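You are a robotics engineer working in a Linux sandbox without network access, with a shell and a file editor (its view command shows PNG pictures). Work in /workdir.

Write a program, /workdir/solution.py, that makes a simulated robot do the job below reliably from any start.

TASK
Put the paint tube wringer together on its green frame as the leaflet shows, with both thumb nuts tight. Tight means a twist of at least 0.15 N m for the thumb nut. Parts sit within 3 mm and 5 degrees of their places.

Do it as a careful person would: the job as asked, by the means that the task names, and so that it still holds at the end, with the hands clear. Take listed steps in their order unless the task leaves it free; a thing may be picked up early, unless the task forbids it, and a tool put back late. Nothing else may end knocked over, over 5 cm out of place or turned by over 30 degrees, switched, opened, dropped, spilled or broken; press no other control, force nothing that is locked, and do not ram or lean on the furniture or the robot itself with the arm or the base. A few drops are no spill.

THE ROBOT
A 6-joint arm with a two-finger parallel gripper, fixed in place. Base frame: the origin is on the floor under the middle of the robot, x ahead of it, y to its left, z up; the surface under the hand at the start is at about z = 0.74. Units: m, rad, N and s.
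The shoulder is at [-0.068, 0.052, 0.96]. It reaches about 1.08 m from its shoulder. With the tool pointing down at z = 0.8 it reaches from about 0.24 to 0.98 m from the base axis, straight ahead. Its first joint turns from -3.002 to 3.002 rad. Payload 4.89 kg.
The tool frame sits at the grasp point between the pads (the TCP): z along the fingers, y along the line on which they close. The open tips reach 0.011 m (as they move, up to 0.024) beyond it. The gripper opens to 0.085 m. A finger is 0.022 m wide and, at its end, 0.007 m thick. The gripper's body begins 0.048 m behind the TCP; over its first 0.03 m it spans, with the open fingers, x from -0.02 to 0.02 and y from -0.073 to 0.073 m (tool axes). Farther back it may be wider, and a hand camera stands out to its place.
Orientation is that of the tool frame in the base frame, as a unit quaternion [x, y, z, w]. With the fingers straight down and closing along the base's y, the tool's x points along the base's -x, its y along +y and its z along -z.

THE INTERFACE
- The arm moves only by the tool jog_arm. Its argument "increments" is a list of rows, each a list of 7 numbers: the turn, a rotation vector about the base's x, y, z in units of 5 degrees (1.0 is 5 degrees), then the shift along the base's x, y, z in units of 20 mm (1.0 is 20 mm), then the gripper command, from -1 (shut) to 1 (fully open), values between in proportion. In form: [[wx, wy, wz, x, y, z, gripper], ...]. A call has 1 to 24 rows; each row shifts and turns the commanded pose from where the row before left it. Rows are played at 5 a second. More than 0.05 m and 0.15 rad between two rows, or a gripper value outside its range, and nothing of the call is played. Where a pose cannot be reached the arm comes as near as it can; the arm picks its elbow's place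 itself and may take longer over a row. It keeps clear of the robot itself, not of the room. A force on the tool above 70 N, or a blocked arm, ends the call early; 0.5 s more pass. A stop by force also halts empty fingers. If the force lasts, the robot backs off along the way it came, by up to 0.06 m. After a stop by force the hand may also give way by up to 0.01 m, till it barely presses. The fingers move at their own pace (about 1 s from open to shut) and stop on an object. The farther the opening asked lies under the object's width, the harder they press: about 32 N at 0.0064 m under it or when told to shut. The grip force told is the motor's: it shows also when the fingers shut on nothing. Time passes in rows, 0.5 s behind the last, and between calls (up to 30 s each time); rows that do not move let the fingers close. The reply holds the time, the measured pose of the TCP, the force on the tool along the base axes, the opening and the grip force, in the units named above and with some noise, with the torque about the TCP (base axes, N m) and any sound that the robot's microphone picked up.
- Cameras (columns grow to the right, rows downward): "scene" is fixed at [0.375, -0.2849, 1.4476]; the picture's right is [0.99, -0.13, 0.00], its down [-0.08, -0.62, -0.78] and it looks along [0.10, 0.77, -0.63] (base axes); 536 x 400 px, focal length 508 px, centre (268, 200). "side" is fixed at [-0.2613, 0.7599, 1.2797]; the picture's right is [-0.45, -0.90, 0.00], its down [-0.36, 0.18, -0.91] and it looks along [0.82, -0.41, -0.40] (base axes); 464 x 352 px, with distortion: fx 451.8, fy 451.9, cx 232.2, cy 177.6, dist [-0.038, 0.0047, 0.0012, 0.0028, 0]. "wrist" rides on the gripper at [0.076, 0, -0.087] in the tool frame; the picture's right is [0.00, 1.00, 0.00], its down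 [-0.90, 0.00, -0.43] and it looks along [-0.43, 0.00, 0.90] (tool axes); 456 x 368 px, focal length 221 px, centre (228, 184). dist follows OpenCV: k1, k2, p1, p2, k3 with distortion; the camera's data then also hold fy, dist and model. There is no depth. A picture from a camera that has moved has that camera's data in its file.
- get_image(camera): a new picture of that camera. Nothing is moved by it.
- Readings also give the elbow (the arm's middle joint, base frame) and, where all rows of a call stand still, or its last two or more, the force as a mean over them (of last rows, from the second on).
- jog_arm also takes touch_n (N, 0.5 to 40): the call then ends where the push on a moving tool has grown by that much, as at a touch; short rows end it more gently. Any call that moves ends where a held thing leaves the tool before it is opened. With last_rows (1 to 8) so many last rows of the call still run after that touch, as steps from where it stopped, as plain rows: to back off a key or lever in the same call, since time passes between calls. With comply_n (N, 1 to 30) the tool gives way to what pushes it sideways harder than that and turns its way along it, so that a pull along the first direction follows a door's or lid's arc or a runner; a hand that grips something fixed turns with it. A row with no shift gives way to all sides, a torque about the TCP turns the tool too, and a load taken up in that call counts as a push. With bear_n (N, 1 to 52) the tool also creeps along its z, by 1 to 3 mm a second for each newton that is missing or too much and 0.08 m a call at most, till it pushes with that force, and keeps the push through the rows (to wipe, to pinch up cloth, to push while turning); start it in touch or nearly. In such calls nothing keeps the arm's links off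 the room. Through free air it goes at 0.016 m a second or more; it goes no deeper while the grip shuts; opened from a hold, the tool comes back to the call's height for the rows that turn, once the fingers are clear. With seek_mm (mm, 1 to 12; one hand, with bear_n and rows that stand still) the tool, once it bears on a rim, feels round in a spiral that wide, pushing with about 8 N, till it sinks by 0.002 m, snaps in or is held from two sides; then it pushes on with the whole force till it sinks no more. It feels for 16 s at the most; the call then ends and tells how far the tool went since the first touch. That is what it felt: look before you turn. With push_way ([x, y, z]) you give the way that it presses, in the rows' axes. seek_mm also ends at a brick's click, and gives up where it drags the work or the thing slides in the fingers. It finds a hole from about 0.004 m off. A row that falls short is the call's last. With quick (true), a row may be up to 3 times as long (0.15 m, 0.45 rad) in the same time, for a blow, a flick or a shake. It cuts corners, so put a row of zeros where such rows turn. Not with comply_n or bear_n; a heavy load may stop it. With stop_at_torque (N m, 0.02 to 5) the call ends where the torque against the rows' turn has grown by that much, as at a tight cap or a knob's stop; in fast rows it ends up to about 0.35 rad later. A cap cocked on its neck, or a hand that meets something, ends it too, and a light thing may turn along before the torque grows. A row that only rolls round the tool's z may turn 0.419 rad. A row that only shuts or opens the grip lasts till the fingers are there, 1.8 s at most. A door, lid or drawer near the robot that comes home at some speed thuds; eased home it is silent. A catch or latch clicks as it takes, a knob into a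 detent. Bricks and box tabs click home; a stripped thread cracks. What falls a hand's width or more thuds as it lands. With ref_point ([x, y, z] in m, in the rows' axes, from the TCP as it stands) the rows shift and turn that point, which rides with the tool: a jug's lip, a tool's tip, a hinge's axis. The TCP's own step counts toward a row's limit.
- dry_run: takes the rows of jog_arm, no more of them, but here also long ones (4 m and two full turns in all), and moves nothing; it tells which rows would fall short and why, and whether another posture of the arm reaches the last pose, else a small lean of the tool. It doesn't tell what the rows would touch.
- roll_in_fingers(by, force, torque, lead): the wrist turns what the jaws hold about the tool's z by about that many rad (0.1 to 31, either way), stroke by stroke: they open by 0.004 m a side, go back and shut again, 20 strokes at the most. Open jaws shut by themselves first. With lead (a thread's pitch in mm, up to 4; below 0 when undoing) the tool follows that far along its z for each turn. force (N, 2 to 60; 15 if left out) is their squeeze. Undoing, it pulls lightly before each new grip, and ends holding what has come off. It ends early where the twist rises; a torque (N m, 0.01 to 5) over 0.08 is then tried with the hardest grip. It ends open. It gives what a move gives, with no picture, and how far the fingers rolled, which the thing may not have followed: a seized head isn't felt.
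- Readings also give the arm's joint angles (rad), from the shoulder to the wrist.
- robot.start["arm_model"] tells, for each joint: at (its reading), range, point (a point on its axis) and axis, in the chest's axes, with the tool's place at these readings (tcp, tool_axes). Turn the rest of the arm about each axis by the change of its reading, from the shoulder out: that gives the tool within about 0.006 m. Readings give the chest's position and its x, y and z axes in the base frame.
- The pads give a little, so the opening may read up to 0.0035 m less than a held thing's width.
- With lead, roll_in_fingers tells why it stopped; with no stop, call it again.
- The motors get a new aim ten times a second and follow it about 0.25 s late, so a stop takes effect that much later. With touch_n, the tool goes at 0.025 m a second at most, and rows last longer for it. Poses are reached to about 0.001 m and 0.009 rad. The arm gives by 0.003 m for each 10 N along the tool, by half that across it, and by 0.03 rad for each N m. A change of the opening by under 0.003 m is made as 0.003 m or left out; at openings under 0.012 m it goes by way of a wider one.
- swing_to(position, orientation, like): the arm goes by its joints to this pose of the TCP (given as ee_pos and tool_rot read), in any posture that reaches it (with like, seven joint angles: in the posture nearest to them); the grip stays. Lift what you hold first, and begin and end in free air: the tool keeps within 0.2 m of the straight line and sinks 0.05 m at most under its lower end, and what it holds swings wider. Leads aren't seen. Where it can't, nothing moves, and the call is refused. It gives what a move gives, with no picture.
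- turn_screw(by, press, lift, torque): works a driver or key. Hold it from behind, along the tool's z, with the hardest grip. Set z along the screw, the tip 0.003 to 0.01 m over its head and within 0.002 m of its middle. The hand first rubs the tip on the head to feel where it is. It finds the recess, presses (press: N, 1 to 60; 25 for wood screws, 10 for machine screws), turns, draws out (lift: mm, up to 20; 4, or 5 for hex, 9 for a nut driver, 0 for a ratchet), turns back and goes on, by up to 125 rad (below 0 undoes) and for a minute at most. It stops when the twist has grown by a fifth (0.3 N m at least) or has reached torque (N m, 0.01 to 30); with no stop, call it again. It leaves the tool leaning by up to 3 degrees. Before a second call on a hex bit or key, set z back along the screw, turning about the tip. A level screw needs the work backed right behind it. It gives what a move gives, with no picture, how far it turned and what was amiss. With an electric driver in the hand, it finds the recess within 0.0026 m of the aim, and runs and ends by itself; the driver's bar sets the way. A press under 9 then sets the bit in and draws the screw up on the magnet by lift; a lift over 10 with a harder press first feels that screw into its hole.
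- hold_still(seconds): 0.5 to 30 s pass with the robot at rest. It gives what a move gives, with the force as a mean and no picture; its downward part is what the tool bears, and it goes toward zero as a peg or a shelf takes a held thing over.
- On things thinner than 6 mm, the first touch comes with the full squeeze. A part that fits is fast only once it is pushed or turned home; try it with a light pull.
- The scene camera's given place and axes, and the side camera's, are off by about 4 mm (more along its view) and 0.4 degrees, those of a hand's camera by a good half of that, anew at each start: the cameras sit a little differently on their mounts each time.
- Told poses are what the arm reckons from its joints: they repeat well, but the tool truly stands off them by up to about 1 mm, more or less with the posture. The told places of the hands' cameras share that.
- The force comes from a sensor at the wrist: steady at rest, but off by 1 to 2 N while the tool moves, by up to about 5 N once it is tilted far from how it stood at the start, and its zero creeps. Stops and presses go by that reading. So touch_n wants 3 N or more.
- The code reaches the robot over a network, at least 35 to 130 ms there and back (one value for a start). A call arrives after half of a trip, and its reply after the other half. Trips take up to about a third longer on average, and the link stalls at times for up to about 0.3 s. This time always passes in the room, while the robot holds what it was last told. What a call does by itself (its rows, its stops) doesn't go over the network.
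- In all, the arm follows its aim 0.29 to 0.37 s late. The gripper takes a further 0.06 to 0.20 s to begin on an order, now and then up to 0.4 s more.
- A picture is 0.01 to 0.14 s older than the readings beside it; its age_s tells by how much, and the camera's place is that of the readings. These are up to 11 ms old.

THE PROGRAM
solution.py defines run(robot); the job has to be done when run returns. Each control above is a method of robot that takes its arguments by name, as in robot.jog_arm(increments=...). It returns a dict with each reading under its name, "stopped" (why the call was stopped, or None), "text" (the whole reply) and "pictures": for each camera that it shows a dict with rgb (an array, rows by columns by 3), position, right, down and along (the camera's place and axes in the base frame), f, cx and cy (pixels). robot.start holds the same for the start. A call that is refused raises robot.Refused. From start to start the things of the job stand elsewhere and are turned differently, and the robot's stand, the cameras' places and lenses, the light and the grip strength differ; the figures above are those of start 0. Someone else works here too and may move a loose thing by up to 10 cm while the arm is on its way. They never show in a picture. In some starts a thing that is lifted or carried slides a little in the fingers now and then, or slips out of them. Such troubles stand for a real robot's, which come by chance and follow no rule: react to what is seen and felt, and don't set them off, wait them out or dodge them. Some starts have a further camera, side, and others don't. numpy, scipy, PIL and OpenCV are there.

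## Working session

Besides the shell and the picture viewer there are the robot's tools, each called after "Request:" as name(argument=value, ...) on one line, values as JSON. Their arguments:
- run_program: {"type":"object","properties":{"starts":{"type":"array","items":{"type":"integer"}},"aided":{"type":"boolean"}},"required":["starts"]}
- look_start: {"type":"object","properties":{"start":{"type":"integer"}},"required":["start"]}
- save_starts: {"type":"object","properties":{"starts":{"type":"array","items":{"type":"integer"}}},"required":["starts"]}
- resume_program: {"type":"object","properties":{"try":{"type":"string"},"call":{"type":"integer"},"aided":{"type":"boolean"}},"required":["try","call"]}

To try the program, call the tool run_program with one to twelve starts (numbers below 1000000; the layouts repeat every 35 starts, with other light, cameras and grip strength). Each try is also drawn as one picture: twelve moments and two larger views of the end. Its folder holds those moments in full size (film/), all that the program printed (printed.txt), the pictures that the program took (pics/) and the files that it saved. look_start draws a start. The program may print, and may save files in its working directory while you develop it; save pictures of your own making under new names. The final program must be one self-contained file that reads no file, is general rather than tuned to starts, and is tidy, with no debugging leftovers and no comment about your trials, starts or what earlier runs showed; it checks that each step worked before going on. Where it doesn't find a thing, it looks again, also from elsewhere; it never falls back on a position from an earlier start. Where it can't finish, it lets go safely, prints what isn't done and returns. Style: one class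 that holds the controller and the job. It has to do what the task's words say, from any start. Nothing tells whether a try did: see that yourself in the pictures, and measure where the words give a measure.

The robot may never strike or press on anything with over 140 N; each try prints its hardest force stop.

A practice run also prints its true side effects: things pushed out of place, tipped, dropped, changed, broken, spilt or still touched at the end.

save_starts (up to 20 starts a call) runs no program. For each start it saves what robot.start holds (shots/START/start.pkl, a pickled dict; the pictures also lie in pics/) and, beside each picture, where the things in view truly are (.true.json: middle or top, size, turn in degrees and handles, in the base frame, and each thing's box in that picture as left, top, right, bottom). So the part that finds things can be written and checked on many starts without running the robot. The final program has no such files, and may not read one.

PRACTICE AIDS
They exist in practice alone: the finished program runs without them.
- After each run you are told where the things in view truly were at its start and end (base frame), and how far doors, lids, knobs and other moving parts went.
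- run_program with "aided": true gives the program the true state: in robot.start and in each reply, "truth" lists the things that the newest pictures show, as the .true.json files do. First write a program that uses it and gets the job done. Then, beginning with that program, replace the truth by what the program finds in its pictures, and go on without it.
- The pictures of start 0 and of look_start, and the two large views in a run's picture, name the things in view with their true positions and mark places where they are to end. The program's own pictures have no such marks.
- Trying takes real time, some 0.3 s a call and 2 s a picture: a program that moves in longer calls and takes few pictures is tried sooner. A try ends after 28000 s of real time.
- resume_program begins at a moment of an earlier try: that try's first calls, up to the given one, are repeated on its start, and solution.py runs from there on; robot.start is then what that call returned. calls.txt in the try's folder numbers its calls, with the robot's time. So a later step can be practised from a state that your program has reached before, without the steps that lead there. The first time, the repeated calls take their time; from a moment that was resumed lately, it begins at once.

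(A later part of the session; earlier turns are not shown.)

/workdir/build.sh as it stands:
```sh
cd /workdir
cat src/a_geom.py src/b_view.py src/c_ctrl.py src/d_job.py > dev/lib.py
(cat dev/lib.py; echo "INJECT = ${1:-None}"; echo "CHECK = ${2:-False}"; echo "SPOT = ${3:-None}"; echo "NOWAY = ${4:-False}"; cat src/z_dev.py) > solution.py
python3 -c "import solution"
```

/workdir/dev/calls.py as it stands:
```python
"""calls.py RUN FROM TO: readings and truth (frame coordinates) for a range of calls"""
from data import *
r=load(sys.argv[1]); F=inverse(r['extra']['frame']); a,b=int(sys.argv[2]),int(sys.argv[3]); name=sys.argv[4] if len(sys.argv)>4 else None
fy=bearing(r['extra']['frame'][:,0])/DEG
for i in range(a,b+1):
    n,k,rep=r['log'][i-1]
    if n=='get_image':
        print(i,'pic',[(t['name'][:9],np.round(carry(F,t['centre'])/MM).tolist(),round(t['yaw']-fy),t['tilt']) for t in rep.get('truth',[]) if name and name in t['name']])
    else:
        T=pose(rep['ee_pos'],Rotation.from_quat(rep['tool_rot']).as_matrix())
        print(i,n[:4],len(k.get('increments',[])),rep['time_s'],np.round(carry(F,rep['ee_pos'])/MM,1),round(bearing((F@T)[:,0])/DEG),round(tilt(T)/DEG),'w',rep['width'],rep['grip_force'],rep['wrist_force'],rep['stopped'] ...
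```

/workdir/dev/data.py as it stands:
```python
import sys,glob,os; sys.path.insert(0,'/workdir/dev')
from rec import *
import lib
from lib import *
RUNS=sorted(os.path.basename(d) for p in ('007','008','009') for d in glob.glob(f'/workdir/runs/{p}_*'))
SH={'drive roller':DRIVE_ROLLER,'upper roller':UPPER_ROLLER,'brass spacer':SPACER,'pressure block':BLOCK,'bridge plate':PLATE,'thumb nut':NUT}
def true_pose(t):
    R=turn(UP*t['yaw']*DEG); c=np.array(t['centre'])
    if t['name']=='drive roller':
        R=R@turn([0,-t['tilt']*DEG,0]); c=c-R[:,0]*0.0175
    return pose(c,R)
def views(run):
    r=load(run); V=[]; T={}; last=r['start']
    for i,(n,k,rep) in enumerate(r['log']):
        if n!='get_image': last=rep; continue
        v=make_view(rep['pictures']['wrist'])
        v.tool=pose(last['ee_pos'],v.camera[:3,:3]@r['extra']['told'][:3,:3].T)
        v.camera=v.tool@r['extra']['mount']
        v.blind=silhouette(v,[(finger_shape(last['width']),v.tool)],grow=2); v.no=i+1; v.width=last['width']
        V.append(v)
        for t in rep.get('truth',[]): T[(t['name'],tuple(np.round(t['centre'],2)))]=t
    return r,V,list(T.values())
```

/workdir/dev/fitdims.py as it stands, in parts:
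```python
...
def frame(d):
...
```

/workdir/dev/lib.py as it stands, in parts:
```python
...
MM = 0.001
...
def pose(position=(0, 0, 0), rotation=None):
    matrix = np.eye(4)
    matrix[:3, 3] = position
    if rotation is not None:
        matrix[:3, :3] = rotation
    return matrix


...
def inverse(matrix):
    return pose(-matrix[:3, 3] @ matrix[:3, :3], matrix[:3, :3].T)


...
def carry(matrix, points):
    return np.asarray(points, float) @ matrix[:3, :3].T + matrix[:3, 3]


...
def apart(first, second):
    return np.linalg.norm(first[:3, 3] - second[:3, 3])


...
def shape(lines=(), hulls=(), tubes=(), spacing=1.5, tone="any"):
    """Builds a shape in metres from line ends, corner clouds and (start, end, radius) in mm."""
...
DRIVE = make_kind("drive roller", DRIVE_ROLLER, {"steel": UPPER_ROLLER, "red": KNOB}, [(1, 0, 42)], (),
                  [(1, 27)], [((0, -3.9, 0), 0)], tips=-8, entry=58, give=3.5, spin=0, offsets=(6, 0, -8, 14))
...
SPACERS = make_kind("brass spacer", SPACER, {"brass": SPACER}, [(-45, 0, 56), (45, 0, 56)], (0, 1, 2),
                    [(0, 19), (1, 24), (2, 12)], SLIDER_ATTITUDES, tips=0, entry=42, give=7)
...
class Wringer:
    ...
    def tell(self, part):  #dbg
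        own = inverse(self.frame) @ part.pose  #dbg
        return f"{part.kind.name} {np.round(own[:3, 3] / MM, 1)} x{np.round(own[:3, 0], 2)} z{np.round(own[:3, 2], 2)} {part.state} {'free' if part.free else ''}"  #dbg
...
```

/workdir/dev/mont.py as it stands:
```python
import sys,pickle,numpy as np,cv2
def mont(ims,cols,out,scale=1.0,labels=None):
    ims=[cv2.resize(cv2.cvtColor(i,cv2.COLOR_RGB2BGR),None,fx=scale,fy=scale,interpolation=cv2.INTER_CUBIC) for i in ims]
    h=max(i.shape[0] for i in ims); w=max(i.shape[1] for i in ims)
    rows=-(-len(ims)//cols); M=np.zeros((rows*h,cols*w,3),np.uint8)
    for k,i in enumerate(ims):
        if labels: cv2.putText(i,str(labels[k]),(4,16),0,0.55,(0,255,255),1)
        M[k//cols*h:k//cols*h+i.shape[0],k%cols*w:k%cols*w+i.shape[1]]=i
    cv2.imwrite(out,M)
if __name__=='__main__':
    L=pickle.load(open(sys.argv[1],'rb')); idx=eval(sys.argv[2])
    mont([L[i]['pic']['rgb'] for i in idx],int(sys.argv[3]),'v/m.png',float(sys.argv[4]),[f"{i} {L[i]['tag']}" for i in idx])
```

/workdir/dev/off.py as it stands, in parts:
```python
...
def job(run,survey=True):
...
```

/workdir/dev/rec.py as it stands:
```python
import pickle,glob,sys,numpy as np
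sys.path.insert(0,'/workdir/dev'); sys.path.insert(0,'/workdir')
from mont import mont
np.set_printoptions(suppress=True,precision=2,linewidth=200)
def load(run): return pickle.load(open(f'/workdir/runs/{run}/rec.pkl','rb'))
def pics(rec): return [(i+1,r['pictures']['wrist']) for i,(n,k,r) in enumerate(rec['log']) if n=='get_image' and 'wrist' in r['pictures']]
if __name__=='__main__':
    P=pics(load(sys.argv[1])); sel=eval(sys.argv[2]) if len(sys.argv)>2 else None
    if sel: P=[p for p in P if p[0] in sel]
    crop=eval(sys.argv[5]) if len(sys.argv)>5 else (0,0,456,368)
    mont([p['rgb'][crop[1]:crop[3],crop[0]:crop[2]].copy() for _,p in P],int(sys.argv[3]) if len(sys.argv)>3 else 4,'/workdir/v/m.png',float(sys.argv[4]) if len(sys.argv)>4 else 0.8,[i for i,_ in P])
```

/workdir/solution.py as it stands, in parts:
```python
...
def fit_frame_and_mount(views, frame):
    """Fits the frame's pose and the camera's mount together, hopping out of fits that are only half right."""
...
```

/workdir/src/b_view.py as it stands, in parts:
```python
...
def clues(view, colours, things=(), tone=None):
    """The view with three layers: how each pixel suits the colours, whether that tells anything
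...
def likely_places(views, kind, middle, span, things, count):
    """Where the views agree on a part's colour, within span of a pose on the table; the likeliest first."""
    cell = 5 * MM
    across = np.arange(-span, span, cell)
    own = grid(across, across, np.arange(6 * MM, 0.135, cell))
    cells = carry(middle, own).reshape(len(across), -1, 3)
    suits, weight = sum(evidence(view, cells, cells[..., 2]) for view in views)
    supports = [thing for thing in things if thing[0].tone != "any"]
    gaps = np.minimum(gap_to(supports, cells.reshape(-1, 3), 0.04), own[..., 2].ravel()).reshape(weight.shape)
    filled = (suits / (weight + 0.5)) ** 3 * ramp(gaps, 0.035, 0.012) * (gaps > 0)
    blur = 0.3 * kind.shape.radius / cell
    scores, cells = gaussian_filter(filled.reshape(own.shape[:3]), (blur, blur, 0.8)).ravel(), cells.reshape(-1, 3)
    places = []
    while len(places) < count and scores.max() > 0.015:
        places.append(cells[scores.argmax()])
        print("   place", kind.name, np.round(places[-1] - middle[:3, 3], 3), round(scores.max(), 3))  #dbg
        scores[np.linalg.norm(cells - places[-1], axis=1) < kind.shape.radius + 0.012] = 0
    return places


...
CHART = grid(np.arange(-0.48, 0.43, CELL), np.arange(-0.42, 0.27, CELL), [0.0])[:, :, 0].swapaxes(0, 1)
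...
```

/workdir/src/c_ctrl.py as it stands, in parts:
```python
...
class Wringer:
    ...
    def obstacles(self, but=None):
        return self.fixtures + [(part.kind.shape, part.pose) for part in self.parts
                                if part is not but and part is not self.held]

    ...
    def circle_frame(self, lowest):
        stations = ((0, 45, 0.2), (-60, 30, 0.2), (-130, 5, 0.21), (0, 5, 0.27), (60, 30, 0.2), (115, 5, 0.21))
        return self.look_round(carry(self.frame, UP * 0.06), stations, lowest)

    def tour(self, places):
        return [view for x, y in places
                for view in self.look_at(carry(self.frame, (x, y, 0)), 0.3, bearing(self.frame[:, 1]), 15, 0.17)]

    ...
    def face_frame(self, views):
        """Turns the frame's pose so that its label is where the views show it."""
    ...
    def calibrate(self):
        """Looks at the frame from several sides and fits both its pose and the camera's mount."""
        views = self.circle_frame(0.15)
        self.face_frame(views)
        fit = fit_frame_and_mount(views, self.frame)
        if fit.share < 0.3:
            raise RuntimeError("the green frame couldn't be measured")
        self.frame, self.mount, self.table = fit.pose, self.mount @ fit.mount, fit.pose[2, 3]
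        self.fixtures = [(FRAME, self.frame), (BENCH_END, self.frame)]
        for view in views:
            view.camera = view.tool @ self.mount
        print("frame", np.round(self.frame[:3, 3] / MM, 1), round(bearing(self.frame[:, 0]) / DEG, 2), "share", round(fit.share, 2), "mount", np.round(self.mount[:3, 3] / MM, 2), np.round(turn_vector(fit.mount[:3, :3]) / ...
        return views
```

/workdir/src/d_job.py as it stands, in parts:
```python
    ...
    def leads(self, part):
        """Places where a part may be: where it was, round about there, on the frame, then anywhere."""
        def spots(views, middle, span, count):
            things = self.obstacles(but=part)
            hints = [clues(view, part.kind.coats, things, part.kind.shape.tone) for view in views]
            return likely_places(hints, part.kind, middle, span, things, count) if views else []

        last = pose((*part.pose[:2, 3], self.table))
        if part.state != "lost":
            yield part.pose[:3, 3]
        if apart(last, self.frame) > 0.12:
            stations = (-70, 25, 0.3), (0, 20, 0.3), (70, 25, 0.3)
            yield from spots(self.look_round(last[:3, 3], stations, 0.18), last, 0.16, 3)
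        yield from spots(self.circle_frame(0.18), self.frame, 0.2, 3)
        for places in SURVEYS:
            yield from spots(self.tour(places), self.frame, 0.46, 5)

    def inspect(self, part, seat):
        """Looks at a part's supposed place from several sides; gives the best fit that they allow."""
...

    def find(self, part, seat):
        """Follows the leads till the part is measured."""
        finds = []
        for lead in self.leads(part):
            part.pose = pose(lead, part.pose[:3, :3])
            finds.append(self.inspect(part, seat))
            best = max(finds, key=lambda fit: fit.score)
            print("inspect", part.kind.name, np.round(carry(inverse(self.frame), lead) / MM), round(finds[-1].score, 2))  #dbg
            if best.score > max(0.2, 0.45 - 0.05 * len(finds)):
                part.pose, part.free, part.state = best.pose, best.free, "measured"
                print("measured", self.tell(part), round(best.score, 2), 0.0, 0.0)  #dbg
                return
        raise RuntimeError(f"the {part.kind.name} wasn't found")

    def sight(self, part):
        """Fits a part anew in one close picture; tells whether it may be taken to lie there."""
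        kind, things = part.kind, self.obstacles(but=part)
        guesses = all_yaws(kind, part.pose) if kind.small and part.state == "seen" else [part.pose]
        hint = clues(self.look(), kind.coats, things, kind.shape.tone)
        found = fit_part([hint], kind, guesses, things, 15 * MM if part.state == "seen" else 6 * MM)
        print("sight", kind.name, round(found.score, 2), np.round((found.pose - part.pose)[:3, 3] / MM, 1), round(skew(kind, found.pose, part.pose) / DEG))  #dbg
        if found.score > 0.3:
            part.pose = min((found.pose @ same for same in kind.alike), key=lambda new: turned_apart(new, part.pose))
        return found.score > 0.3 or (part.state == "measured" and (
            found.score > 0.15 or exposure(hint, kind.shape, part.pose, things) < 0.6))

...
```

```bash
cd /workdir && awk -F'[][]' '$2>=95' runs/028_start170/notes.txt | cut -c1-190 | head -150
```

```text
[101]    place brass spacer [-0.115  0.06   0.011] 0.329
[101]    place brass spacer [-0.02  -0.005  0.016] 0.03
[110]    place brass spacer [-0.003  0.002  0.006] 0.549
[110]    fits brass spacer [0.66 0.23 0.19 0.57 0.64]
[110]    fits thumb nut [0.19 0.21 0.22 0.25 0.26 0.28]
[110] inspect brass spacer [ -60. -115.   11.] 0.66
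[110] measured brass spacer [ -61.4 -115.6    5.7] x[-0.93  0.36  0.  ] z[0. 0. 1.] measured  | err [ 0.4  0.2 -0. ] yaw 0 tilt 180 vs 0,0 0.66 0.0 0.0
[110] grip brass spacer 2 tilt 0 regrips 0 gap 13.3 width 0.019
[112] sight brass spacer 0.78 [-0.5  0.6 -0. ] 1
[114] down [ 0.3 -0.1  0.3] [0.3, 0.3, 0.1]
[115] closed 0.0187 19.1 [0.0, 0.1, 0.3]
[119] hold 0.7 [-0.6 -0.1 24.1] [-0.3 -0.1  0. ] [ 0. -0.  0.]
[119] line up: frame 0.71 [ 0.31 -0.13  0.09] off [  0.   -0.1 -29.6]
[121] hold 0.54 [-0.3 -0.  24.1] [0.2 0.1 0. ] [ 0.  0. -0.]
[121] line up: frame 0.74 [ 0.2  -0.07  0.11] off [-0.1 -0.2 -0. ]
[124] insert brass spacer 0 short -0.5 [-0.1 -0.1] [-1.4, 0.5, 5.8] [-0.06, 0.01, 0.03]
[127] height brass spacer [0.77 0.78 0.63] [-0.3  1.6  6.1]
[127] grip brass spacer 15 tilt 5 regrips 0 gap 6.6 width 0.019
[129] sight brass spacer 0.73 [-1.  -0.1 -0. ] 1
[131] down [ 0.  -0.2 -0.2] [0.3, 0.2, 0.5]
[132] closed 0.0187 20.1 [0.0, 0.2, 0.7]
[137] inject brass spacer [ 10. -17. 135.]
[138] lost brass spacer [  7.2 -17.2   6. ] x[0. 1. 0.] z[0. 0. 1.] lost  | err [-17.1 -52.3 -49.7] yaw 0 tilt 180 vs 0,0
[151]    place brass spacer [-0.02  -0.005  0.016] 0.031
[160]    on seat 0.0
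[160] inspect brass spacer [  5. -20.  16.] 0.0
[172]    place brass spacer [0.13  0.405 0.006] 0.356
[172]    place brass spacer [0.155 0.435 0.006] 0.294
[172]    place brass spacer [0.174 0.455 0.006] 0.261
[172]    place brass spacer [0.13  0.43  0.021] 0.13
[172]    place brass spacer [0.115 0.39  0.026] 0.125
[181]    place brass spacer [ 0.027 -0.008  0.006] 0.671
[181]    place brass spacer [0.027 0.027 0.011] 0.636
[181]    fits brass spacer [0.23 0.23 0.22 0.29]
[181]    fits thumb nut [0.24 0.25 0.18 0.22 0.25 0.26]
[181]    fits brass spacer [0.18 0.16 0.16 0.28]
[181]    fits thumb nut [0.23 0.17 0.18 0.17 0.21 0.23]
[181] inspect brass spacer [-405.  130.    6.] 0.29
[189]    place brass spacer [ 0.007 -0.028  0.006] 0.699
[189]    place brass spacer [0.012 0.002 0.006] 0.699
[189]    fits brass spacer [0.23 0.23 0.19 0.28]
[189]    fits thumb nut [0.22 0.23 0.19 0.21 0.27]
[189]    fits brass spacer [0.24 0.3  0.24 0.3 ]
[189]    fits thumb nut [0.22 0.27 0.23 0.18 0.34]
[189] inspect brass spacer [-435.  155.    6.] 0.3
[197]    place brass spacer [-0.018 -0.028  0.006] 0.699
[197]    place brass spacer [ 0.002 -0.008  0.006] 0.676
[197]    fits brass spacer [0.16 0.27 0.17 0.35]
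[197]    fits thumb nut [0.24 0.23 0.21 0.12 0.24 0.25]
[197]    fits brass spacer [0.29 0.32 0.27 0.34]
[197]    fits thumb nut [0.23 0.31 0.27 0.23 0.37]
[197] inspect brass spacer [-455.  175.    6.] 0.35
[197] measured brass spacer [-440.3  168.1   13.6] x[ 0.83 -0.45  0.34] z[ 0.03 -0.56 -0.83] measured free | err [167.7 395.5 -42.1] yaw -28 tilt 180 vs 19,145 0.35 0.0 0.0
[197] Not done, as the brass spacer lies where the hand can't get at it: brass spacer, upper roller, pressure block, pressure block, bridge plate, thumb nut, thumb nut
[198] cpu 208
```

```bash
cd /workdir/dev && python3 calls.py 028_start170 136 174 "brass spacer" | cut -c1-200; python3 rec.py 028_start170 "[162,164,166,168,170,172]" 3 1
```

```text
136 jog_ 2 356.8 [  9.3 -17.3 134.9] -179 5 w 0.0307 0.0 [0.5, -0.3, 0.7]  
137 jog_ 2 358.3 [  9.3 -17.3 134.9] -179 5 w 0.0 16.4 [0.4, -0.3, 0.8] the held thing left the tool 
138 jog_ 6 360.3 [  9.3 -17.3 134.9] -179 5 w 0.0 16.3 [0.3, -0.4, 0.7]  
139 jog_ 9 362.8 [  9.  -17.6 199.8] -179 5 w 0.0 16.6 [0.0, 0.1, -0.1]  
140 jog_ 14 366.4 [ -1.5 -33.2 183. ] -93 5 w 0.0853 0.1 [0.5, 0.5, 0.2]  
141 pic [('brass spa', [-45.0, -0.0, 56.0], 0, 180), ('brass spa', [-70.0, -241.0, 6.0], -18, 180)]
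142 jog_ 11 369.4 [-29.1 -14.3 183.2] -153 4 w 0.0853 0.1 [0.1, -0.4, -0.6]  
143 pic [('brass spa', [-45.0, -0.0, 56.0], 0, 180), ('brass spa', [-70.0, -241.0, 6.0], -18, 180)]
144 jog_ 13 372.9 [ 15.9 -14.6 195.7] 137 21 w 0.0853 0.0 [1.2, 0.4, 0.7]  
145 pic [('brass spa', [-45.0, -0.0, 56.0], 0, 180), ('brass spa', [-70.0, -241.0, 6.0], -18, 180)]
146 jog_ 20 377.8 [ -0.6 -24.7 223.6] -93 6 w 0.0853 0.0 [-0.1, 0.6, -0.2]  
147 pic [('brass spa', [-45.0, -0.0, 56.0], 0, 180), ('brass spa', [-70.0, -241.0, 6.0], -18, 180)]
148 jog_ 11 380.8 [ 26.6 -17.2 183.4] -33 4 w 0.0853 0.1 [0.4, 0.4, -0.4]  
149 pic [('brass spa', [-45.0, -0.0, 56.0], 0, 180), ('brass spa', [-70.0, -241.0, 6.0], -18, 180)]
150 jog_ 11 383.9 [-19.7  -8.5 195.4] 23 21 w 0.0853 0.1 [0.0, -1.3, -1.6]  
151 pic [('brass spa', [-45.0, -0.0, 56.0], 0, 180), ('brass spa', [-70.0, -241.0, 6.0], -18, 180)]
152 jog_ 24 390.5 [ -0.1 -20.4 137.5] -165 5 w 0.0853 0.0 [0.5, 0.3, -0.2]  
153 jog_ 6 392.4 [  0.7 -21.3  92.4] -173 5 w 0.0853 0.1 [-0.6, -0.4, 0.1]  
154 pic [('brass spa', [-45.0, -0.0, 56.0], 0, 180), ('brass spa', [-70.0, -241.0, 6.0], -18, 180)]
155 jog_ 18 397.0 [  2.8 -57.7 113.2] -94 15 w 0.0853 0.0 [0.6, -1.2, -0.5]  
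156 pic [('brass spa', [-45.0, -0.0, 56.0], 0, 180), ('brass spa', [-70.0, -241.0, 6.0], -18, 180)]
157 jog_ 17 401.3 [ -3.  -18.   92.8] -13 5 w 0.0853 0.0 [-0.3, 0.3, -0.3]  
158 pic [('brass spa', [-45.0, -0.0, 56.0], 0, 180), ('brass spa', [-70.0, -241.0, 6.0], -18, 180)]
159 jog_ 5 403.3 [-20.8 -11.7  86.9] -18 21 w 0.0853 0.1 [-0.1, -0.1, -1.1]  
160 pic [('brass spa', [-45.0, -0.0, 56.0], 0, 180), ('brass spa', [-70.0, -241.0, 6.0], -18, 180)]
161 jog_ 19 408.6 [249.7  -3.7 177.4] -90 9 w 0.0853 0.0 [0.1, 0.8, -0.7]  
162 pic [('brass spa', [-45.0, -0.0, 56.0], 0, 180), ('brass spa', [-70.0, -241.0, 6.0], -18, 180)]
163 jog_ 12 411.9 [ 250.4 -167.4  194.8] -90 10 w 0.0853 0.1 [-0.3, 0.9, 0.2]  
164 pic [('brass spa', [-45.0, -0.0, 56.0], 0, 180), ('brass spa', [-70.0, -241.0, 6.0], -18, 180)]
165 jog_ 16 416.0 [  -0.4 -187.7  194. ] -90 11 w 0.0853 0.0 [-1.0, 0.4, 0.2]  
166 pic [('brass spa', [-45.0, -0.0, 56.0], 0, 180), ('brass spa', [-70.0, -241.0, 6.0], -18, 180)]
167 jog_ 16 420.0 [-249.9 -167.4  195.7] -90 11 w 0.0853 0.1 [-0.8, 0.8, 0.4]  
168 pic [('brass spa', [-45.0, -0.0, 56.0], 0, 180), ('brass spa', [-70.0, -241.0, 6.0], -18, 180)]
169 jog_ 13 423.7 [-249.5   12.1  183.6] -90 4 w 0.0853 0.0 [-0.2, 0.0, 0.0]  
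170 pic [('brass spa', [-45.0, -0.0, 56.0], 0, 180), ('brass spa', [-70.0, -241.0, 6.0], -18, 180)]
171 jog_ 16 427.7 [ -0.   32.2 183.5] -90 4 w 0.0853 0.1 [-0.1, 1.1, -0.5]  
172 pic [('brass spa', [-45.0, -0.0, 56.0], 0, 180), ('brass spa', [-70.0, -241.0, 6.0], -18, 180)]
173 jog_ 24 435.3 [-395.2   94.1   72.2] -75 30 w 0.0853 0.1 [1.2, -0.8, -0.2]  
174 jog_ 1 436.2 [-395.2   94.1   72.3] -75 30 w 0.0853 0.0 [1.1, -1.0, -0.2]  
```

View /workdir/v/m.png

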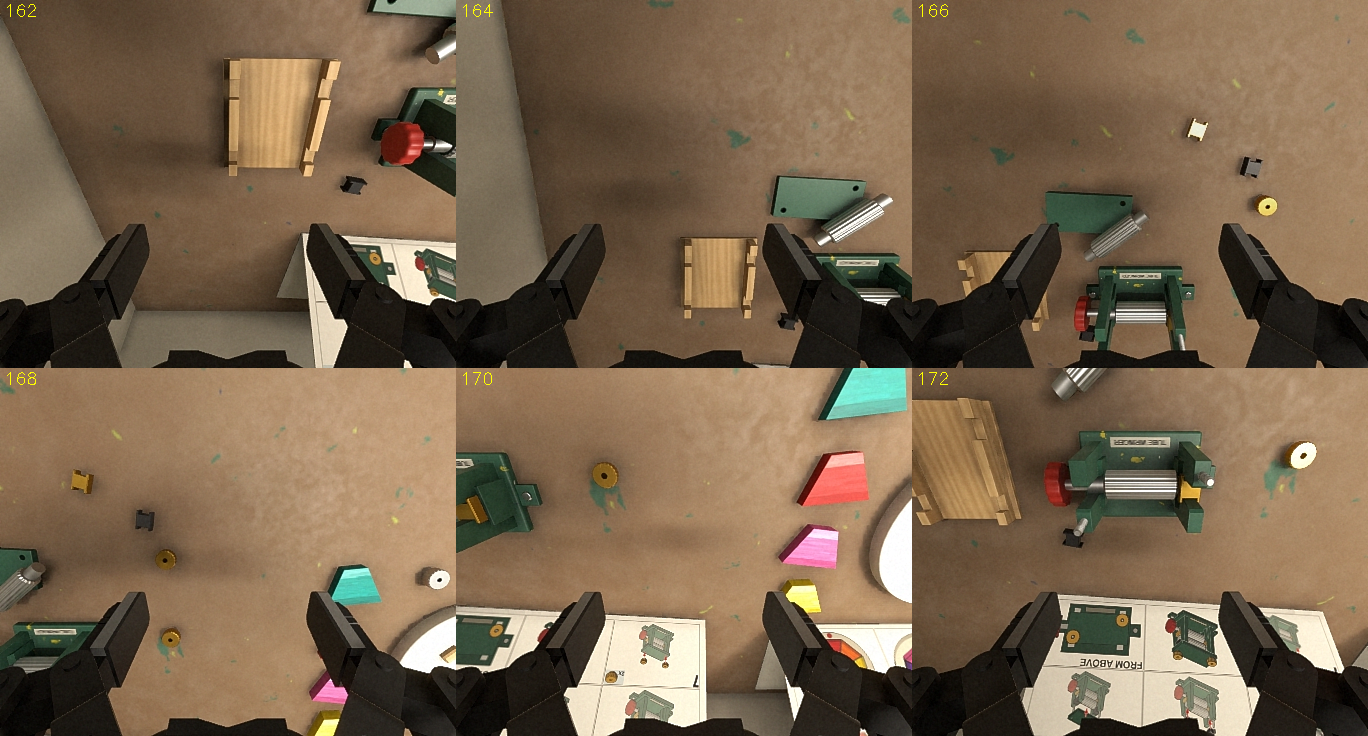

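```bash
cd /workdir && python3 - <<'E'
p='src/b_view.py'; s=open(p).read()
old='''    blur = 0.3 * kind.shape.radius / cell
    scores, cells = gaussian_filter(filled.reshape(own.shape[:3]), (blur, blur, 0.8)).ravel(), cells.reshape(-1, 3)
    places = []
'''
new='''    inner, outer = (gaussian_filter(filled.reshape(own.shape[:3]), (blur, blur, 0.8))
                    for blur in np.array([0.3, 1.2]) * kind.shape.radius / cell)
    scores, cells, places = (inner - 2 * outer).ravel(), cells.reshape(-1, 3), []
'''
assert old in s; s2=s.replace(old,new); open(p,'w').write(s2)
E
sh build.sh; cd dev; cat > t10.py <<'E'
from off import *
j,r,V=job('028_start170')
W=[v for v in V if 161<v.no<=172]
for p in j.parts: print(j.tell(p))
# state at that time: drive + one spacer fitted
for p in j.parts:
    if p.kind is DRIVE: p.pose=j.frame@DRIVE.seats[0]
sp=[p for p in j.parts if p.kind is SPACERS]; sp[0].pose=j.frame@SPACERS.seats[0]
things=j.obstacles(but=sp[1])
hints=[clues(v,SPACERS.coats,things,SPACERS.shape.tone) for v in W]
for q in likely_places(hints,SPACERS,j.frame,0.46,things,12): print(np.round(carry(inverse(j.frame),q)/MM))
E
python3 t10.py
```

```text
drive roller [-63.   85.1  17.9] x[-0.91 -0.4  -0.07] z[-0.06 -0.03  1.  ] seen 
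upper roller [  31.8 -105.1   22.7] x[-0.79 -0.61  0.  ] z[0. 0. 1.] seen 
brass spacer [-117.1  -92.9    5.7] x[ 0.67 -0.74  0.  ] z[0. 0. 1.] seen 
pressure block [-143.3 -193.9    6.7] x[ 0.98 -0.17  0.  ] z[0. 0. 1.] seen 
brass spacer [108.9 -36.2   5.7] x[ 0.02 -1.    0.  ] z[0. 0. 1.] seen 
pressure block [85.  74.8  6.7] x[-0.21 -0.98  0.  ] z[0. 0. 1.] seen 
bridge plate [  69.8 -130.2    4.7] x[ 1.   -0.05  0.  ] z[0. 0. 1.] seen 
thumb nut [-166.1  -22.9    7.7] x[ 0.47 -0.88  0.  ] z[0. 0. 1.] seen 
thumb nut [-167.2 -142.9    7.7] x[-1.    0.05  0.  ] z[0. 0. 1.] seen 
   place brass spacer [0.12 0.4  0.01] 0.123
   place brass spacer [-0.06 -0.25  0.01] 0.066
   place brass spacer [-0.24  0.07  0.01] 0.061
   place brass spacer [-0.03 -0.25  0.03] 0.053
   place brass spacer [-0.02 -0.01  0.02] 0.044
   place brass spacer [0.17 0.44 0.02] 0.04
   place brass spacer [ 0.04 -0.25  0.02] 0.034
   place brass spacer [-0.01 -0.17  0.03] 0.032
   place brass spacer [-0.01 -0.05  0.06] 0.029
   place brass spacer [-0.07 -0.17  0.03] 0.026
   place brass spacer [-0.07 -0.25  0.04] 0.025
   place brass spacer [-0.04 -0.17  0.03] 0.025
[-400.  125.   11.]
[250. -60.   6.]
[ -70. -240.    6.]
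[250. -25.  26.]
[  5. -20.  16.]
[-440.  165.   21.]
[250.  35.  16.]
[165.  -5.  31.]
[50. -5. 56.]
[165. -65.  31.]
[250. -65.  36.]
[165. -35.  31.]
```

```bash
cd /workdir && python3 - <<'E'
p='src/d_job.py'; s=open(p).read()
old='''            yield from spots(self.tour(places), self.frame, 0.46, 5)
'''
new='''            yield from sorted(spots(self.tour(places), self.frame, 0.46, 10), key=self.was_bare, reverse=True)[:5]

    def was_bare(self, place):
        """Tells whether the first survey showed only table at a place, so that what lies there is new."""
        near = np.linalg.norm(carry(self.frame, CHART)[..., :2] - place[:2], axis=2) < 0.01
        return bool(near.any() and self.bare[near].mean() > 0.6)
'''
assert old in s; s=s.replace(old,new)
old=s[s.index('    def find(self, part, seat):'):s.index('    def sight(self, part):')]
new='''    def find(self, part, seat):
        """Follows the leads till the part is measured; the farther from where it was, the surer the fit must be."""
        last, finds = part.pose, []
        for count, lead in enumerate(self.leads(part)):
            part.pose = pose(lead, part.pose[:3, :3])
            fit = self.inspect(part, seat)
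            print("inspect", part.kind.name, np.round(carry(inverse(self.frame), lead) / MM), round(fit.score, 2))  #dbg
            if fit.score > 0.2 + 0.5 * apart(part.pose, last):
                finds.append(fit)
            best = max(finds, key=lambda fit: fit.score, default=None)
            if best and best.score > 0.4 - 0.05 * count:
                part.pose, part.free, part.state = best.pose, best.free, "measured"
                print("measured", self.tell(part), round(best.score, 2), 0.0, 0.0)  #dbg
                return
        raise RuntimeError(f"the {part.kind.name} wasn't found")

'''
s=s.replace(old,new); open(p,'w').write(s)
E
grep -h "measured .* measured" runs/0{19,20,21,22,25,26,27,28}*/notes.txt | awk '{print $3,$4,$(NF-2)}' | sort | awk '{k=$1" "$2; a[k]=a[k]" "$3} END{for(k in a) print k":"a[k]}' | cut -c1-420
sh build.sh None False "{1:(0,16,135),2:(0,16,135)}"; python3 dev/summ.py 2>&1 | head -3
```

```text
pressure block: 0.33 0.34 0.35 0.35 0.35 0.37 0.37 0.41 0.42 0.43 0.44 0.51 0.54 0.57 0.57 0.57 0.57 0.58 0.58 0.59 0.59 0.6 0.63 0.64 0.65 0.65 0.66 0.67 0.69
brass spacer: 0.35 0.35 0.39 0.4 0.4 0.41 0.44 0.44 0.46 0.48 0.49 0.49 0.5 0.51 0.51 0.53 0.53 0.53 0.54 0.55 0.55 0.56 0.56 0.56 0.56 0.57 0.57 0.57 0.58 0.58 0.59 0.59 0.59 0.59 0.6 0.6 0.6 0.62 0.62 0.62 0.62 0.63 0.63 0.63 0.63 0.63 0.63 0.64 0.64 0.65 0.65 0.66 0.66 0.66 0.67 0.67 0.67 0.69 0.69 0.69 0.7 0.71
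upper roller: 0.27 0.37 0.37 0.39 0.41 0.41 0.42 0.43 0.43 0.43 0.43 0.43 0.44 0.44 0.44 0.44 0.44 0.44 0.45 0.45 0.45 0.45 0.45 0.45 0.45 0.45 0.45 0.46 0.46 0.46 0.46 0.46 0.46 0.46 0.46 0.46 0.46 0.46 0.46 0.46 0.47 0.47 0.47 0.47 0.47 0.47 0.47 0.47 0.48 0.48 0.48 0.49 0.49 0.49 0.49 0.49 0.49 0.49 0.5 0.5 0.5 0.51 0.52 0.52 0.53 0.53 0.53 0.54 0.54 0.55 0.55 0.55 0.55 0.57 0.58 0.61 0.61 0.62 0.62 0.63 0.64 0.66
drive roller: 0.34 0.36 0.37 0.37 0.37 0.39 0.41 0.41 0.42 0.42 0.42 0.43 0.43 0.43 0.43 0.44 0.44 0.44 0.44 0.44 0.44 0.46 0.46 0.47 0.47 0.48 0.48 0.48 0.49 0.5 0.5 0.51 0.51 0.52 0.52 0.52 0.53 0.53 0.53 0.53 0.53 0.54 0.54 0.54 0.54 0.55 0.55 0.55 0.56 0.56 0.56 0.56 0.56 0.57 0.57 0.58 0.58 0.58 0.58 0.59 0.59
bridge plate: 0.46 0.68 0.72 0.72 0.73 0.73 0.77 0.78 0.78 0.78 0.79 0.79 0.8 0.8 0.81 0.81 0.81 0.81 0.82 0.82 0.84 0.85 0.86 0.88 0.89
thumb nut: 0.38 0.39 0.39 0.4 0.4 0.41 0.41 0.41 0.41 0.43 0.48 0.54 0.54 0.55 0.55 0.55 0.56 0.56 0.57 0.57 0.58 0.58 0.59 0.61 0.61 0.61 0.61 0.62 0.62 0.62 0.62 0.63 0.64 0.65 0.66 0.66 0.66 0.66 0.67 0.67 0.68 0.68 0.68 0.69 0.69 0.69
Traceback (most recent call last):
  File "/workdir/dev/summ.py", line 3, in <module>
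    for d in sorted(glob.glob(f'/workdir/runs/{sys.argv[1]}*'),key=lambda d:(d.split('_')[0],int(d.split('start')[-1]))):
```

```bash
cd /workdir && sed -i 's/if fit.score > 0.2 + 0.5 \* apart(part.pose, last):/if fit.score > 0.2 + 0.2 * ramp(apart(part.pose, last), 0.17, 0.42):/' src/d_job.py && sh build.sh None False "{1:(0,16,135),2:(0,16,135)}" && grep -n "ramp(apart" solution.py
```

```text
1116:            if fit.score > 0.2 + 0.2 * ramp(apart(part.pose, last), 0.17, 0.42):
```

Request:
run_program(starts=[170,154], aided=true)

```text
start 170: the program ran to its end; ended at 1216 s after 372 calls; force stops 0; side effects: none; picture: runs/029_start170/film.png
truly, at the start (base frame, m): drive roller middle [0.998, 0.039, 0.757], turned 114.0 degrees; upper roller middle [0.815, -0.072, 0.763], turned 128.0 degrees; brass spacer middle [0.827, 0.077, 0.746], turned -138.0 degrees; pressure block middle [0.726, 0.103, 0.747], turned -100.0 degrees; brass spacer middle [0.884, -0.149, 0.746], turned -179.0 degrees; pressure block middle [0.995, -0.125, 0.747], turned 168.0 degrees; bridge plate middle [0.79, -0.11, 0.745], turned -93.0 degrees; thumb nut middle [0.897, 0.126, 0.748], turned -152.0 degrees; thumb nut middle [0.777, 0.127, 0.748], turned 87.0 degrees
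truly, at the end (base frame, m): drive roller middle [0.92, -0.058, 0.782], turned -90.0 degrees; upper roller middle [0.92, -0.04, 0.81], turned 90.0 degrees; brass spacer middle [0.92, 0.005, 0.796], turned -90.0 degrees; pressure block middle [0.92, -0.085, 0.825], turned -90.0 degrees; brass spacer middle [0.92, -0.086, 0.796], turned 90.0 degrees; pressure block middle [0.92, 0.005, 0.825], turned -90.0 degrees; bridge plate middle [0.92, -0.04, 0.838], turned -90.0 degrees; thumb nut middle [0.902, 0.005, 0.851], turned 172.0 degrees; thumb nut middle [0.938, -0.085, 0.851], turned 59.0 degrees; roller rest middle [0.91, -0.24, 0.753], turned -90.0 degrees; leaflet middle [1.201, 0.028, 0.873], turned -95.0 degrees

start 154: the program ran to its end; ended at 1286 s after 409 calls; force stops 0; side effects: none; picture: runs/029_start154/film.png
truly, at the start (base frame, m): drive roller middle [0.533, -0.66, 0.757], turned 85.0 degrees; upper roller middle [0.673, -0.336, 0.753], turned -79.0 degrees; brass spacer middle [0.571, -0.241, 0.746], turned -176.0 degrees; pressure block middle [0.575, -0.315, 0.747], turned -9.0 degrees; brass spacer middle [0.447, -0.457, 0.746], turned -138.0 degrees; pressure block middle [0.797, -0.288, 0.747], turned -30.0 degrees; bridge plate middle [0.874, -0.303, 0.745], turned -91.0 degrees; thumb nut middle [0.757, -0.437, 0.748], turned 123.0 degrees; thumb nut middle [0.543, -0.415, 0.748], turned -141.0 degrees; teal colour block middle [0.565, -0.07, 0.748], turned -84.0 degrees; red colour block middle [0.65, -0.07, 0.748], turned -84.0 degrees; knurled knob middle [0.555, 0.04, 0.748], turned -90.0 degrees; pink colour block middle [0.735, -0.07, 0.748], turned -97.0 degrees; yellow colour block middle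 [0.82, -0.07, 0.748], turned -87.0 degrees
truly, at the end (base frame, m): drive roller middle [0.67, -0.507, 0.782], turned -90.0 degrees; upper roller middle [0.67, -0.489, 0.81], turned -90.0 degrees; brass spacer middle [0.67, -0.535, 0.796], turned -90.0 degrees; pressure block middle [0.67, -0.445, 0.825], turned 90.0 degrees; brass spacer middle [0.67, -0.445, 0.796], turned 90.0 degrees; pressure block middle [0.67, -0.535, 0.825], turned -90.0 degrees; bridge plate middle [0.67, -0.49, 0.838], turned -90.0 degrees; thumb nut middle [0.652, -0.445, 0.851], turned 73.0 degrees; thumb nut middle [0.688, -0.535, 0.851], turned 165.0 degrees; leaflet middle [0.915, -0.608, 0.873], turned -87.0 degrees; roller rest middle [0.66, -0.69, 0.753], turned -90.0 degrees
```

```bash
cd /workdir && for s in 170 154; do echo == $s; grep -E "frame \[|inject|lost|inspect|measured|insert|drag|clear|roll |Not done|aside" runs/029_start$s/notes.txt | cut -c1-170; done
```

```text
== 170
[14] frame [920.  -40.  740.3] -90.01 share 0.78 mount [ 76.25   0.59 -82.34] [-0.01 -0.19  0.09]
[34] inspect drive roller [-64.  85.  16.] 0.56
[34] measured drive roller [-63.5  85.3  15.8] x[-0.91 -0.41  0.07] z[0.06 0.03 1.  ] measured  | err [0.2 0.4 0.3] yaw 0 tilt 4 vs 3,3 0.56 0.0 0.0
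[53] inspect drive roller [-335. -132.   16.] 0.53
[53] measured drive roller [-336.5 -130.4   15.5] x[-0.92 -0.4   0.07] z[0.06 0.03 1.  ] measured  | err [-0.2  0.5  0. ] yaw 0 tilt 8 vs 3,3 0.53 0.0 0.0
[67] insert drive roller 0 short 0.5 [-0.4  0.3] [0.1, -0.9, 1.3] [0.06, 0.02, -0.05]
[80] inject brass spacer [ -8. -19. 135.]
[81] lost brass spacer [ -9.2 -18.8   6. ] x[-0.  1.  0.] z[0. 0. 1.] lost  | err [ 89.2 -27.9   0.3] yaw 44 tilt 0 vs 0,0
[103] inspect brass spacer [ -35. -110.   11.] 0.63
[103] measured brass spacer [ -37.1 -108.2    4.8] x[-0.73  0.69  0.  ] z[-0.  0.  1.] measured  | err [-0.1  0.1 -0.9] yaw 0 tilt 0 vs 0,0 0.63 0.0 0.0
[117] insert brass spacer 0 short -1.5 [-0.6 -0.3] [-0.3, 1.0, 3.2] [-0.13, 0.08, 0.03]
[130] inject brass spacer [ 10. -17. 135.]
[131] lost brass spacer [  7.7 -17.7   6. ] x[-0.  1.  0.] z[0. 0. 1.] lost  | err [-17.6 -52.8 -49.7] yaw 0 tilt 0 vs 0,0
[153] inspect brass spacer [ -20. -100.    6.] 0.67
[153] measured brass spacer [-21.1 -97.4   5.5] x[-1.   -0.01  0.  ] z[0. 0. 1.] measured  | err [-0.4  0.  -0.2] yaw 0 tilt 0 vs 0,0 0.67 0.0 0.0
[167] insert brass spacer 0 short -1.0 [-0.3 -0.2] [-1.3, 1.2, 5.6] [-0.14, 0.01, 0.04]
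[178] inspect upper roller [  32. -105.   23.] 0.51
[178] measured upper roller [  30.6 -103.5   22.9] x[-0.78 -0.62  0.01] z[0.01 0.01 1.  ] measured free | err [ 0.5 -0.6  0.2] yaw 0 tilt 11 vs 0,0 0.51 0.0 0.0
[197] insert upper roller 0 short 0.3 [-0.3  0.2] [-1.3, 0.7, 5.3] [0.01, 0.03, -0.03]
[215] inspect pressure block [84. 75.  7.] 0.0
[235] inspect pressure block [165. 115.   6.] 0.58
[235] measured pressure block [168.  117.5   6.4] x[0.16 0.99 0.  ] z[-0. -0.  1.] measured  | err [-0.5 -0.1 -0.3] yaw 0 tilt 0 vs 0,0 0.58 0.0 0.0
[254] inspect pressure block [ 216. -155.    6.] 0.67
[254] measured pressure block [ 216.5 -154.3    6. ] x[ 0.16  0.99 -0.  ] z[ 0. -0. -1.] measured  | err [-0.3  0.5 -0.7] yaw 0 tilt 0 vs 0,180 0.67 0.0 0.0
[270] insert pressure block 0 short -1.4 [-0.6  0. ] [-0.5, 1.2, 3.0] [-0.15, -0.03, 0.03]
[292] insert pressure block 0 short -0.4 [ 0.3 -0.1] [-1.0, 0.1, 3.2] [0.02, -0.04, 0.03]
[309] insert bridge plate 0 short 0.5 [-0.3  0. ] [-1.8, 0.5, 3.0] [-0.06, -0.22, 0.01]
[325] insert thumb nut 0 short -0.2 [0.5 0. ] [-2.4, 0.8, 5.4] [-0.02, 0.0, 0.03]
[333] roll 18.326 7 1.4 None
[334] roll 15.708 6 4.5 None
[335] roll 11.851 9 5.0 None
[336] roll 0.0 2 5.0 the twist at the wrist rose to the torque asked for
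[359] insert thumb nut 0 short -0.2 [ 0.1 -0.1] [-1.9, -0.2, 4.4] [0.02, -0.06, 0.03]
[367] roll 18.5 7 0.8 None
[368] roll 15.708 6 3.3 None
[369] roll 4.259 4 4.0 the twist at the wrist rose to the torque asked for
== 154
[18] frame [ 669.7 -489.4  739.3] -90.09 share 0.73 mount [ 80.06   3.14 -89.95] [-0.04 -0.19  0.02]
[38] inspect drive roller [ 187. -139.   16.] 0.49
[38] measured drive roller [ 187.  -138.3   15.7] x[-0.99  0.09  0.07] z[ 0.07 -0.01  1.  ] measured  | err [-0.2  1.2 -0.9] yaw 0 tilt 4 vs 3,3 0.49 0.0 0.0
[47] lost drive roller [ 171.6 -124.9   15.6] x[-0.    1.    0.07] z[ 0.   -0.07  1.  ] lost  | err [27.  13.2 -1. ] yaw 5 tilt 22 vs 3,3
[62] inspect drive roller [ 207. -135.   11.] 0.49
[62] measured drive roller [ 201.4 -135.5   15.6] x[-0.99  0.08  0.07] z[ 0.07 -0.01  1.  ] measured  | err [ 0.3  0.8 -0.9] yaw 0 tilt 22 vs 3,3 0.49 0.0 0.0
[78] insert drive roller 0 short 0.1 [-0.8 -0.1] [0.6, 0.5, 0.9] [-0.1, 0.08, 0.01]
[91] inject brass spacer [  8. -14. 135.]
[92] lost brass spacer [  8.8 -13.9   6. ] x[-0.  1.  0.] z[0. 0. 1.] lost  | err [94.7 10.9 -3.7] yaw 44 tilt 90 vs 0,0
[114] inspect brass spacer [  20. -110.   11.] 0.61
[114] measured brass spacer [  18.5 -108.7    9.2] x[-0. -0. -1.] z[-0.1 -1.   0. ] measured  | err [-0.   1.3 -0.5] yaw 38 tilt 90 vs -89,89 0.61 0.0 0.0
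[134] inspect brass spacer [  24. -156.    9.] 0.63
[134] measured brass spacer [  23.  -155.9    5. ] x[ 1.   -0.07  0.  ] z[-0. -0. -1.] measured  | err [-0.3  0.9 -3.8] yaw -1 tilt 179 vs 0,179 0.63 0.0 0.0
[148] insert brass spacer 0 short -0.7 [-0.5 -0.4] [-0.1, 1.4, 6.6] [-0.09, 0.09, -0.02]
[161] inject brass spacer [-11. -15. 135.]
[162] lost brass spacer [-10.7 -13.7   6. ] x[-0.  1.  0.] z[0. 0. 1.] lost  | err [-14.  -33.7 -50.7] yaw 1 tilt 180 vs 0,0
[184] inspect brass spacer [ -10. -200.    6.] 0.59
[184] measured brass spacer [ -11.5 -196.8    5.4] x[-0. -1. -0.] z[ 0. -0.  1.] measured  | err [-0.   0.4 -1.4] yaw 0 tilt 0 vs 0,0 0.59 0.0 0.0
[199] insert brass spacer 0 short -1.2 [-0.1 -0. ] [0.4, 0.4, 1.7] [0.0, 0.03, 0.0]
[210] inspect upper roller [-153.    3.   13.] 0.49
[210] measured upper roller [-153.5    2.4   13.5] x[-0.98 -0.2   0.  ] z[0. 0. 1.] measured  | err [-0.6  0.1 -0.2] yaw 0 tilt 0 vs 0,0 0.49 0.0 0.0
[219] lost upper roller [-128.3    1.6   13.2] x[-0.  1.  0.] z[0. 0. 1.] lost  | err [ -1.5 -24.1  -0.5] yaw -12 tilt 0 vs 0,0
[234] inspect upper roller [-173.   37.    6.] 0.46
[234] measured upper roller [-171.7   34.1   13.4] x[-0.97 -0.22  0.  ] z[0. 0. 1.] measured  | err [-0.9  1.2 -1.4] yaw 0 tilt 150 vs 0,0 0.46 0.0 0.0
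[248] insert upper roller 0 short 0.9 [-0.2  0.3] [0.0, 0.8, 5.2] [0.14, 0.05, 0.01]
[279] insert pressure block 0 short 0.9 [ 1.4 -0. ] [-2.6, 1.5, 2.2] [-0.01, 0.1, 0.01]
[301] insert pressure block 0 short -0.8 [-0.2 -0.2] [0.3, 0.9, 5.7] [-0.06, 0.08, 0.02]
[322] insert bridge plate 0 short 0.5 [-0.9  0.2] [-0.5, 0.5, 5.0] [-0.15, 0.03, -0.03]
[345] insert thumb nut 0 short 0.0 [-0.2 -0.6] [0.7, -0.2, 1.7] [0.04, 0.03, 0.01]
[352] roll 18.326 7 2.3 None
[353] roll 15.708 6 4.4 None
[354] roll 8.325 7 4.8 None
[355] roll 0.0 2 4.8 the twist at the wrist rose to the torque asked for
[364] lost thumb nut [ -75.6 -126.4    8. ] x[-0.  1.  0.] z[0. 0. 1.] lost  | err [-2.6  0.5 -0.7] yaw -38 tilt 0 vs 0,0
[379] inspect thumb nut [ -76. -121.    6.] 0.6
[379] measured thumb nut [ -76.  -123.6    7.4] x[-0.95  0.3  -0.  ] z[-0.  0.  1.] measured  | err [ 0.2  0.9 -1.3] yaw 34 tilt 0 vs 0,0 0.6 0.0 0.0
[392] insert thumb nut 0 short -0.7 [-0.4  0. ] [-0.2, 0.2, 1.2] [0.0, -0.08, 0.02]
[404] roll 18.326 7 2.9 None
[405] roll 15.708 6 4.1 None
[406] roll 3.927 4 4.0 the twist at the wrist rose to the torque asked for
```

```bash
cd /workdir && python3 - <<'E'
p='src/c_ctrl.py'; s=open(p).read()
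old='''        views = self.circle_frame(0.15)
        self.face_frame(views)
        fit = fit_frame_and_mount(views, self.frame)
        if fit.share < 0.3:
'''
new='''        views = []
        for lowest in (0.15, 0.2):
            views += self.circle_frame(lowest)
            self.face_frame(views)
            fit = fit_frame_and_mount(views, self.frame)
            if fit.share > 0.5:
                break
        if fit.share < 0.3:
'''
assert old in s; s=s.replace(old,new); open(p,'w').write(s)
E
cat final.py; python3 final.py | grep -v "kw once"; wc solution.py; awk 'length>120' solution.py | wc -l; grep -n "print\|#" solution.py
```

```text
"""Builds the final solution.py from src/ without the debug lines, and lints it."""
import ast,re,collections
parts=[''.join(l for l in open(f'/workdir/src/{n}.py') if '#dbg' not in l).strip('\n') for n in ('a_geom','b_view','c_ctrl','d_job')]
s=parts[0]+'\n\n\n'+parts[1]+'\n\n\n# The job\n\n'+parts[2]+'\n\n'+parts[3]+'\n'
open('/workdir/solution.py','w').write(s)
tree=ast.parse(s)
words=collections.Counter(re.findall(r'\w+',s))
for n in ast.walk(tree):
    if isinstance(n,ast.FunctionDef):
        if words[n.name]<2: print('unused def',n.name)
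        st={m.id for m in ast.walk(n) if isinstance(m,ast.Name) and isinstance(m.ctx,ast.Store)}|{a.arg for a in n.args.args}
        ld={m.id for m in ast.walk(n) if isinstance(m,ast.Name) and isinstance(m.ctx,ast.Load)}
        if st-ld-{'_'}: print('unused in',n.name,st-ld-{'_'})
    if isinstance(n,ast.Name) and isinstance(n.ctx,ast.Store) and words[n.id]<2: print('unused',n.id)
    if isinstance(n,ast.keyword) and n.arg and words[n.arg]<2: print('kw once',n.arg)
for i,l in enumerate(s.split('\n'),1):
    if len(l)>120 or l!=l.rstrip(): print('line',i,len(l))
print(len(s.split('\n')),'lines; prints:',s.count('print('))
unused in search {'score'}
unused def __init__
1565 lines; prints: 3
 1564 10197 81650 solution.py
0
21:# Poses are 4 x 4 matrices.
91:# A shape has lines (edges to look for), tubes (round walls), convex solids and a rough colour.
313:# The kinds of parts
391:# A view is a picture with its camera's pose. "Things" are pairs of a shape and its pose.
723:# A chart is a map of the work area round the frame, seen from above.
739:def footprint(model, yaw, size):
740:    """A filter that weighs a shape's footprint against the band around it."""
753:    scores = np.array([np.min([cv2.filter2D(charts[colour], -1, footprint(model, yaw * DEG, size))
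764:# The job
788:    # The arm
907:    # Seeing
952:    # The frame
1021:    # Finding the parts
1128:    # Picking up
1310:    # Laying down
1360:    # Fitting
1546:        print(f"Not done, as {trouble}:", ", ".join(kind.name for kind, _ in STEPS[len(self.done):]))
```

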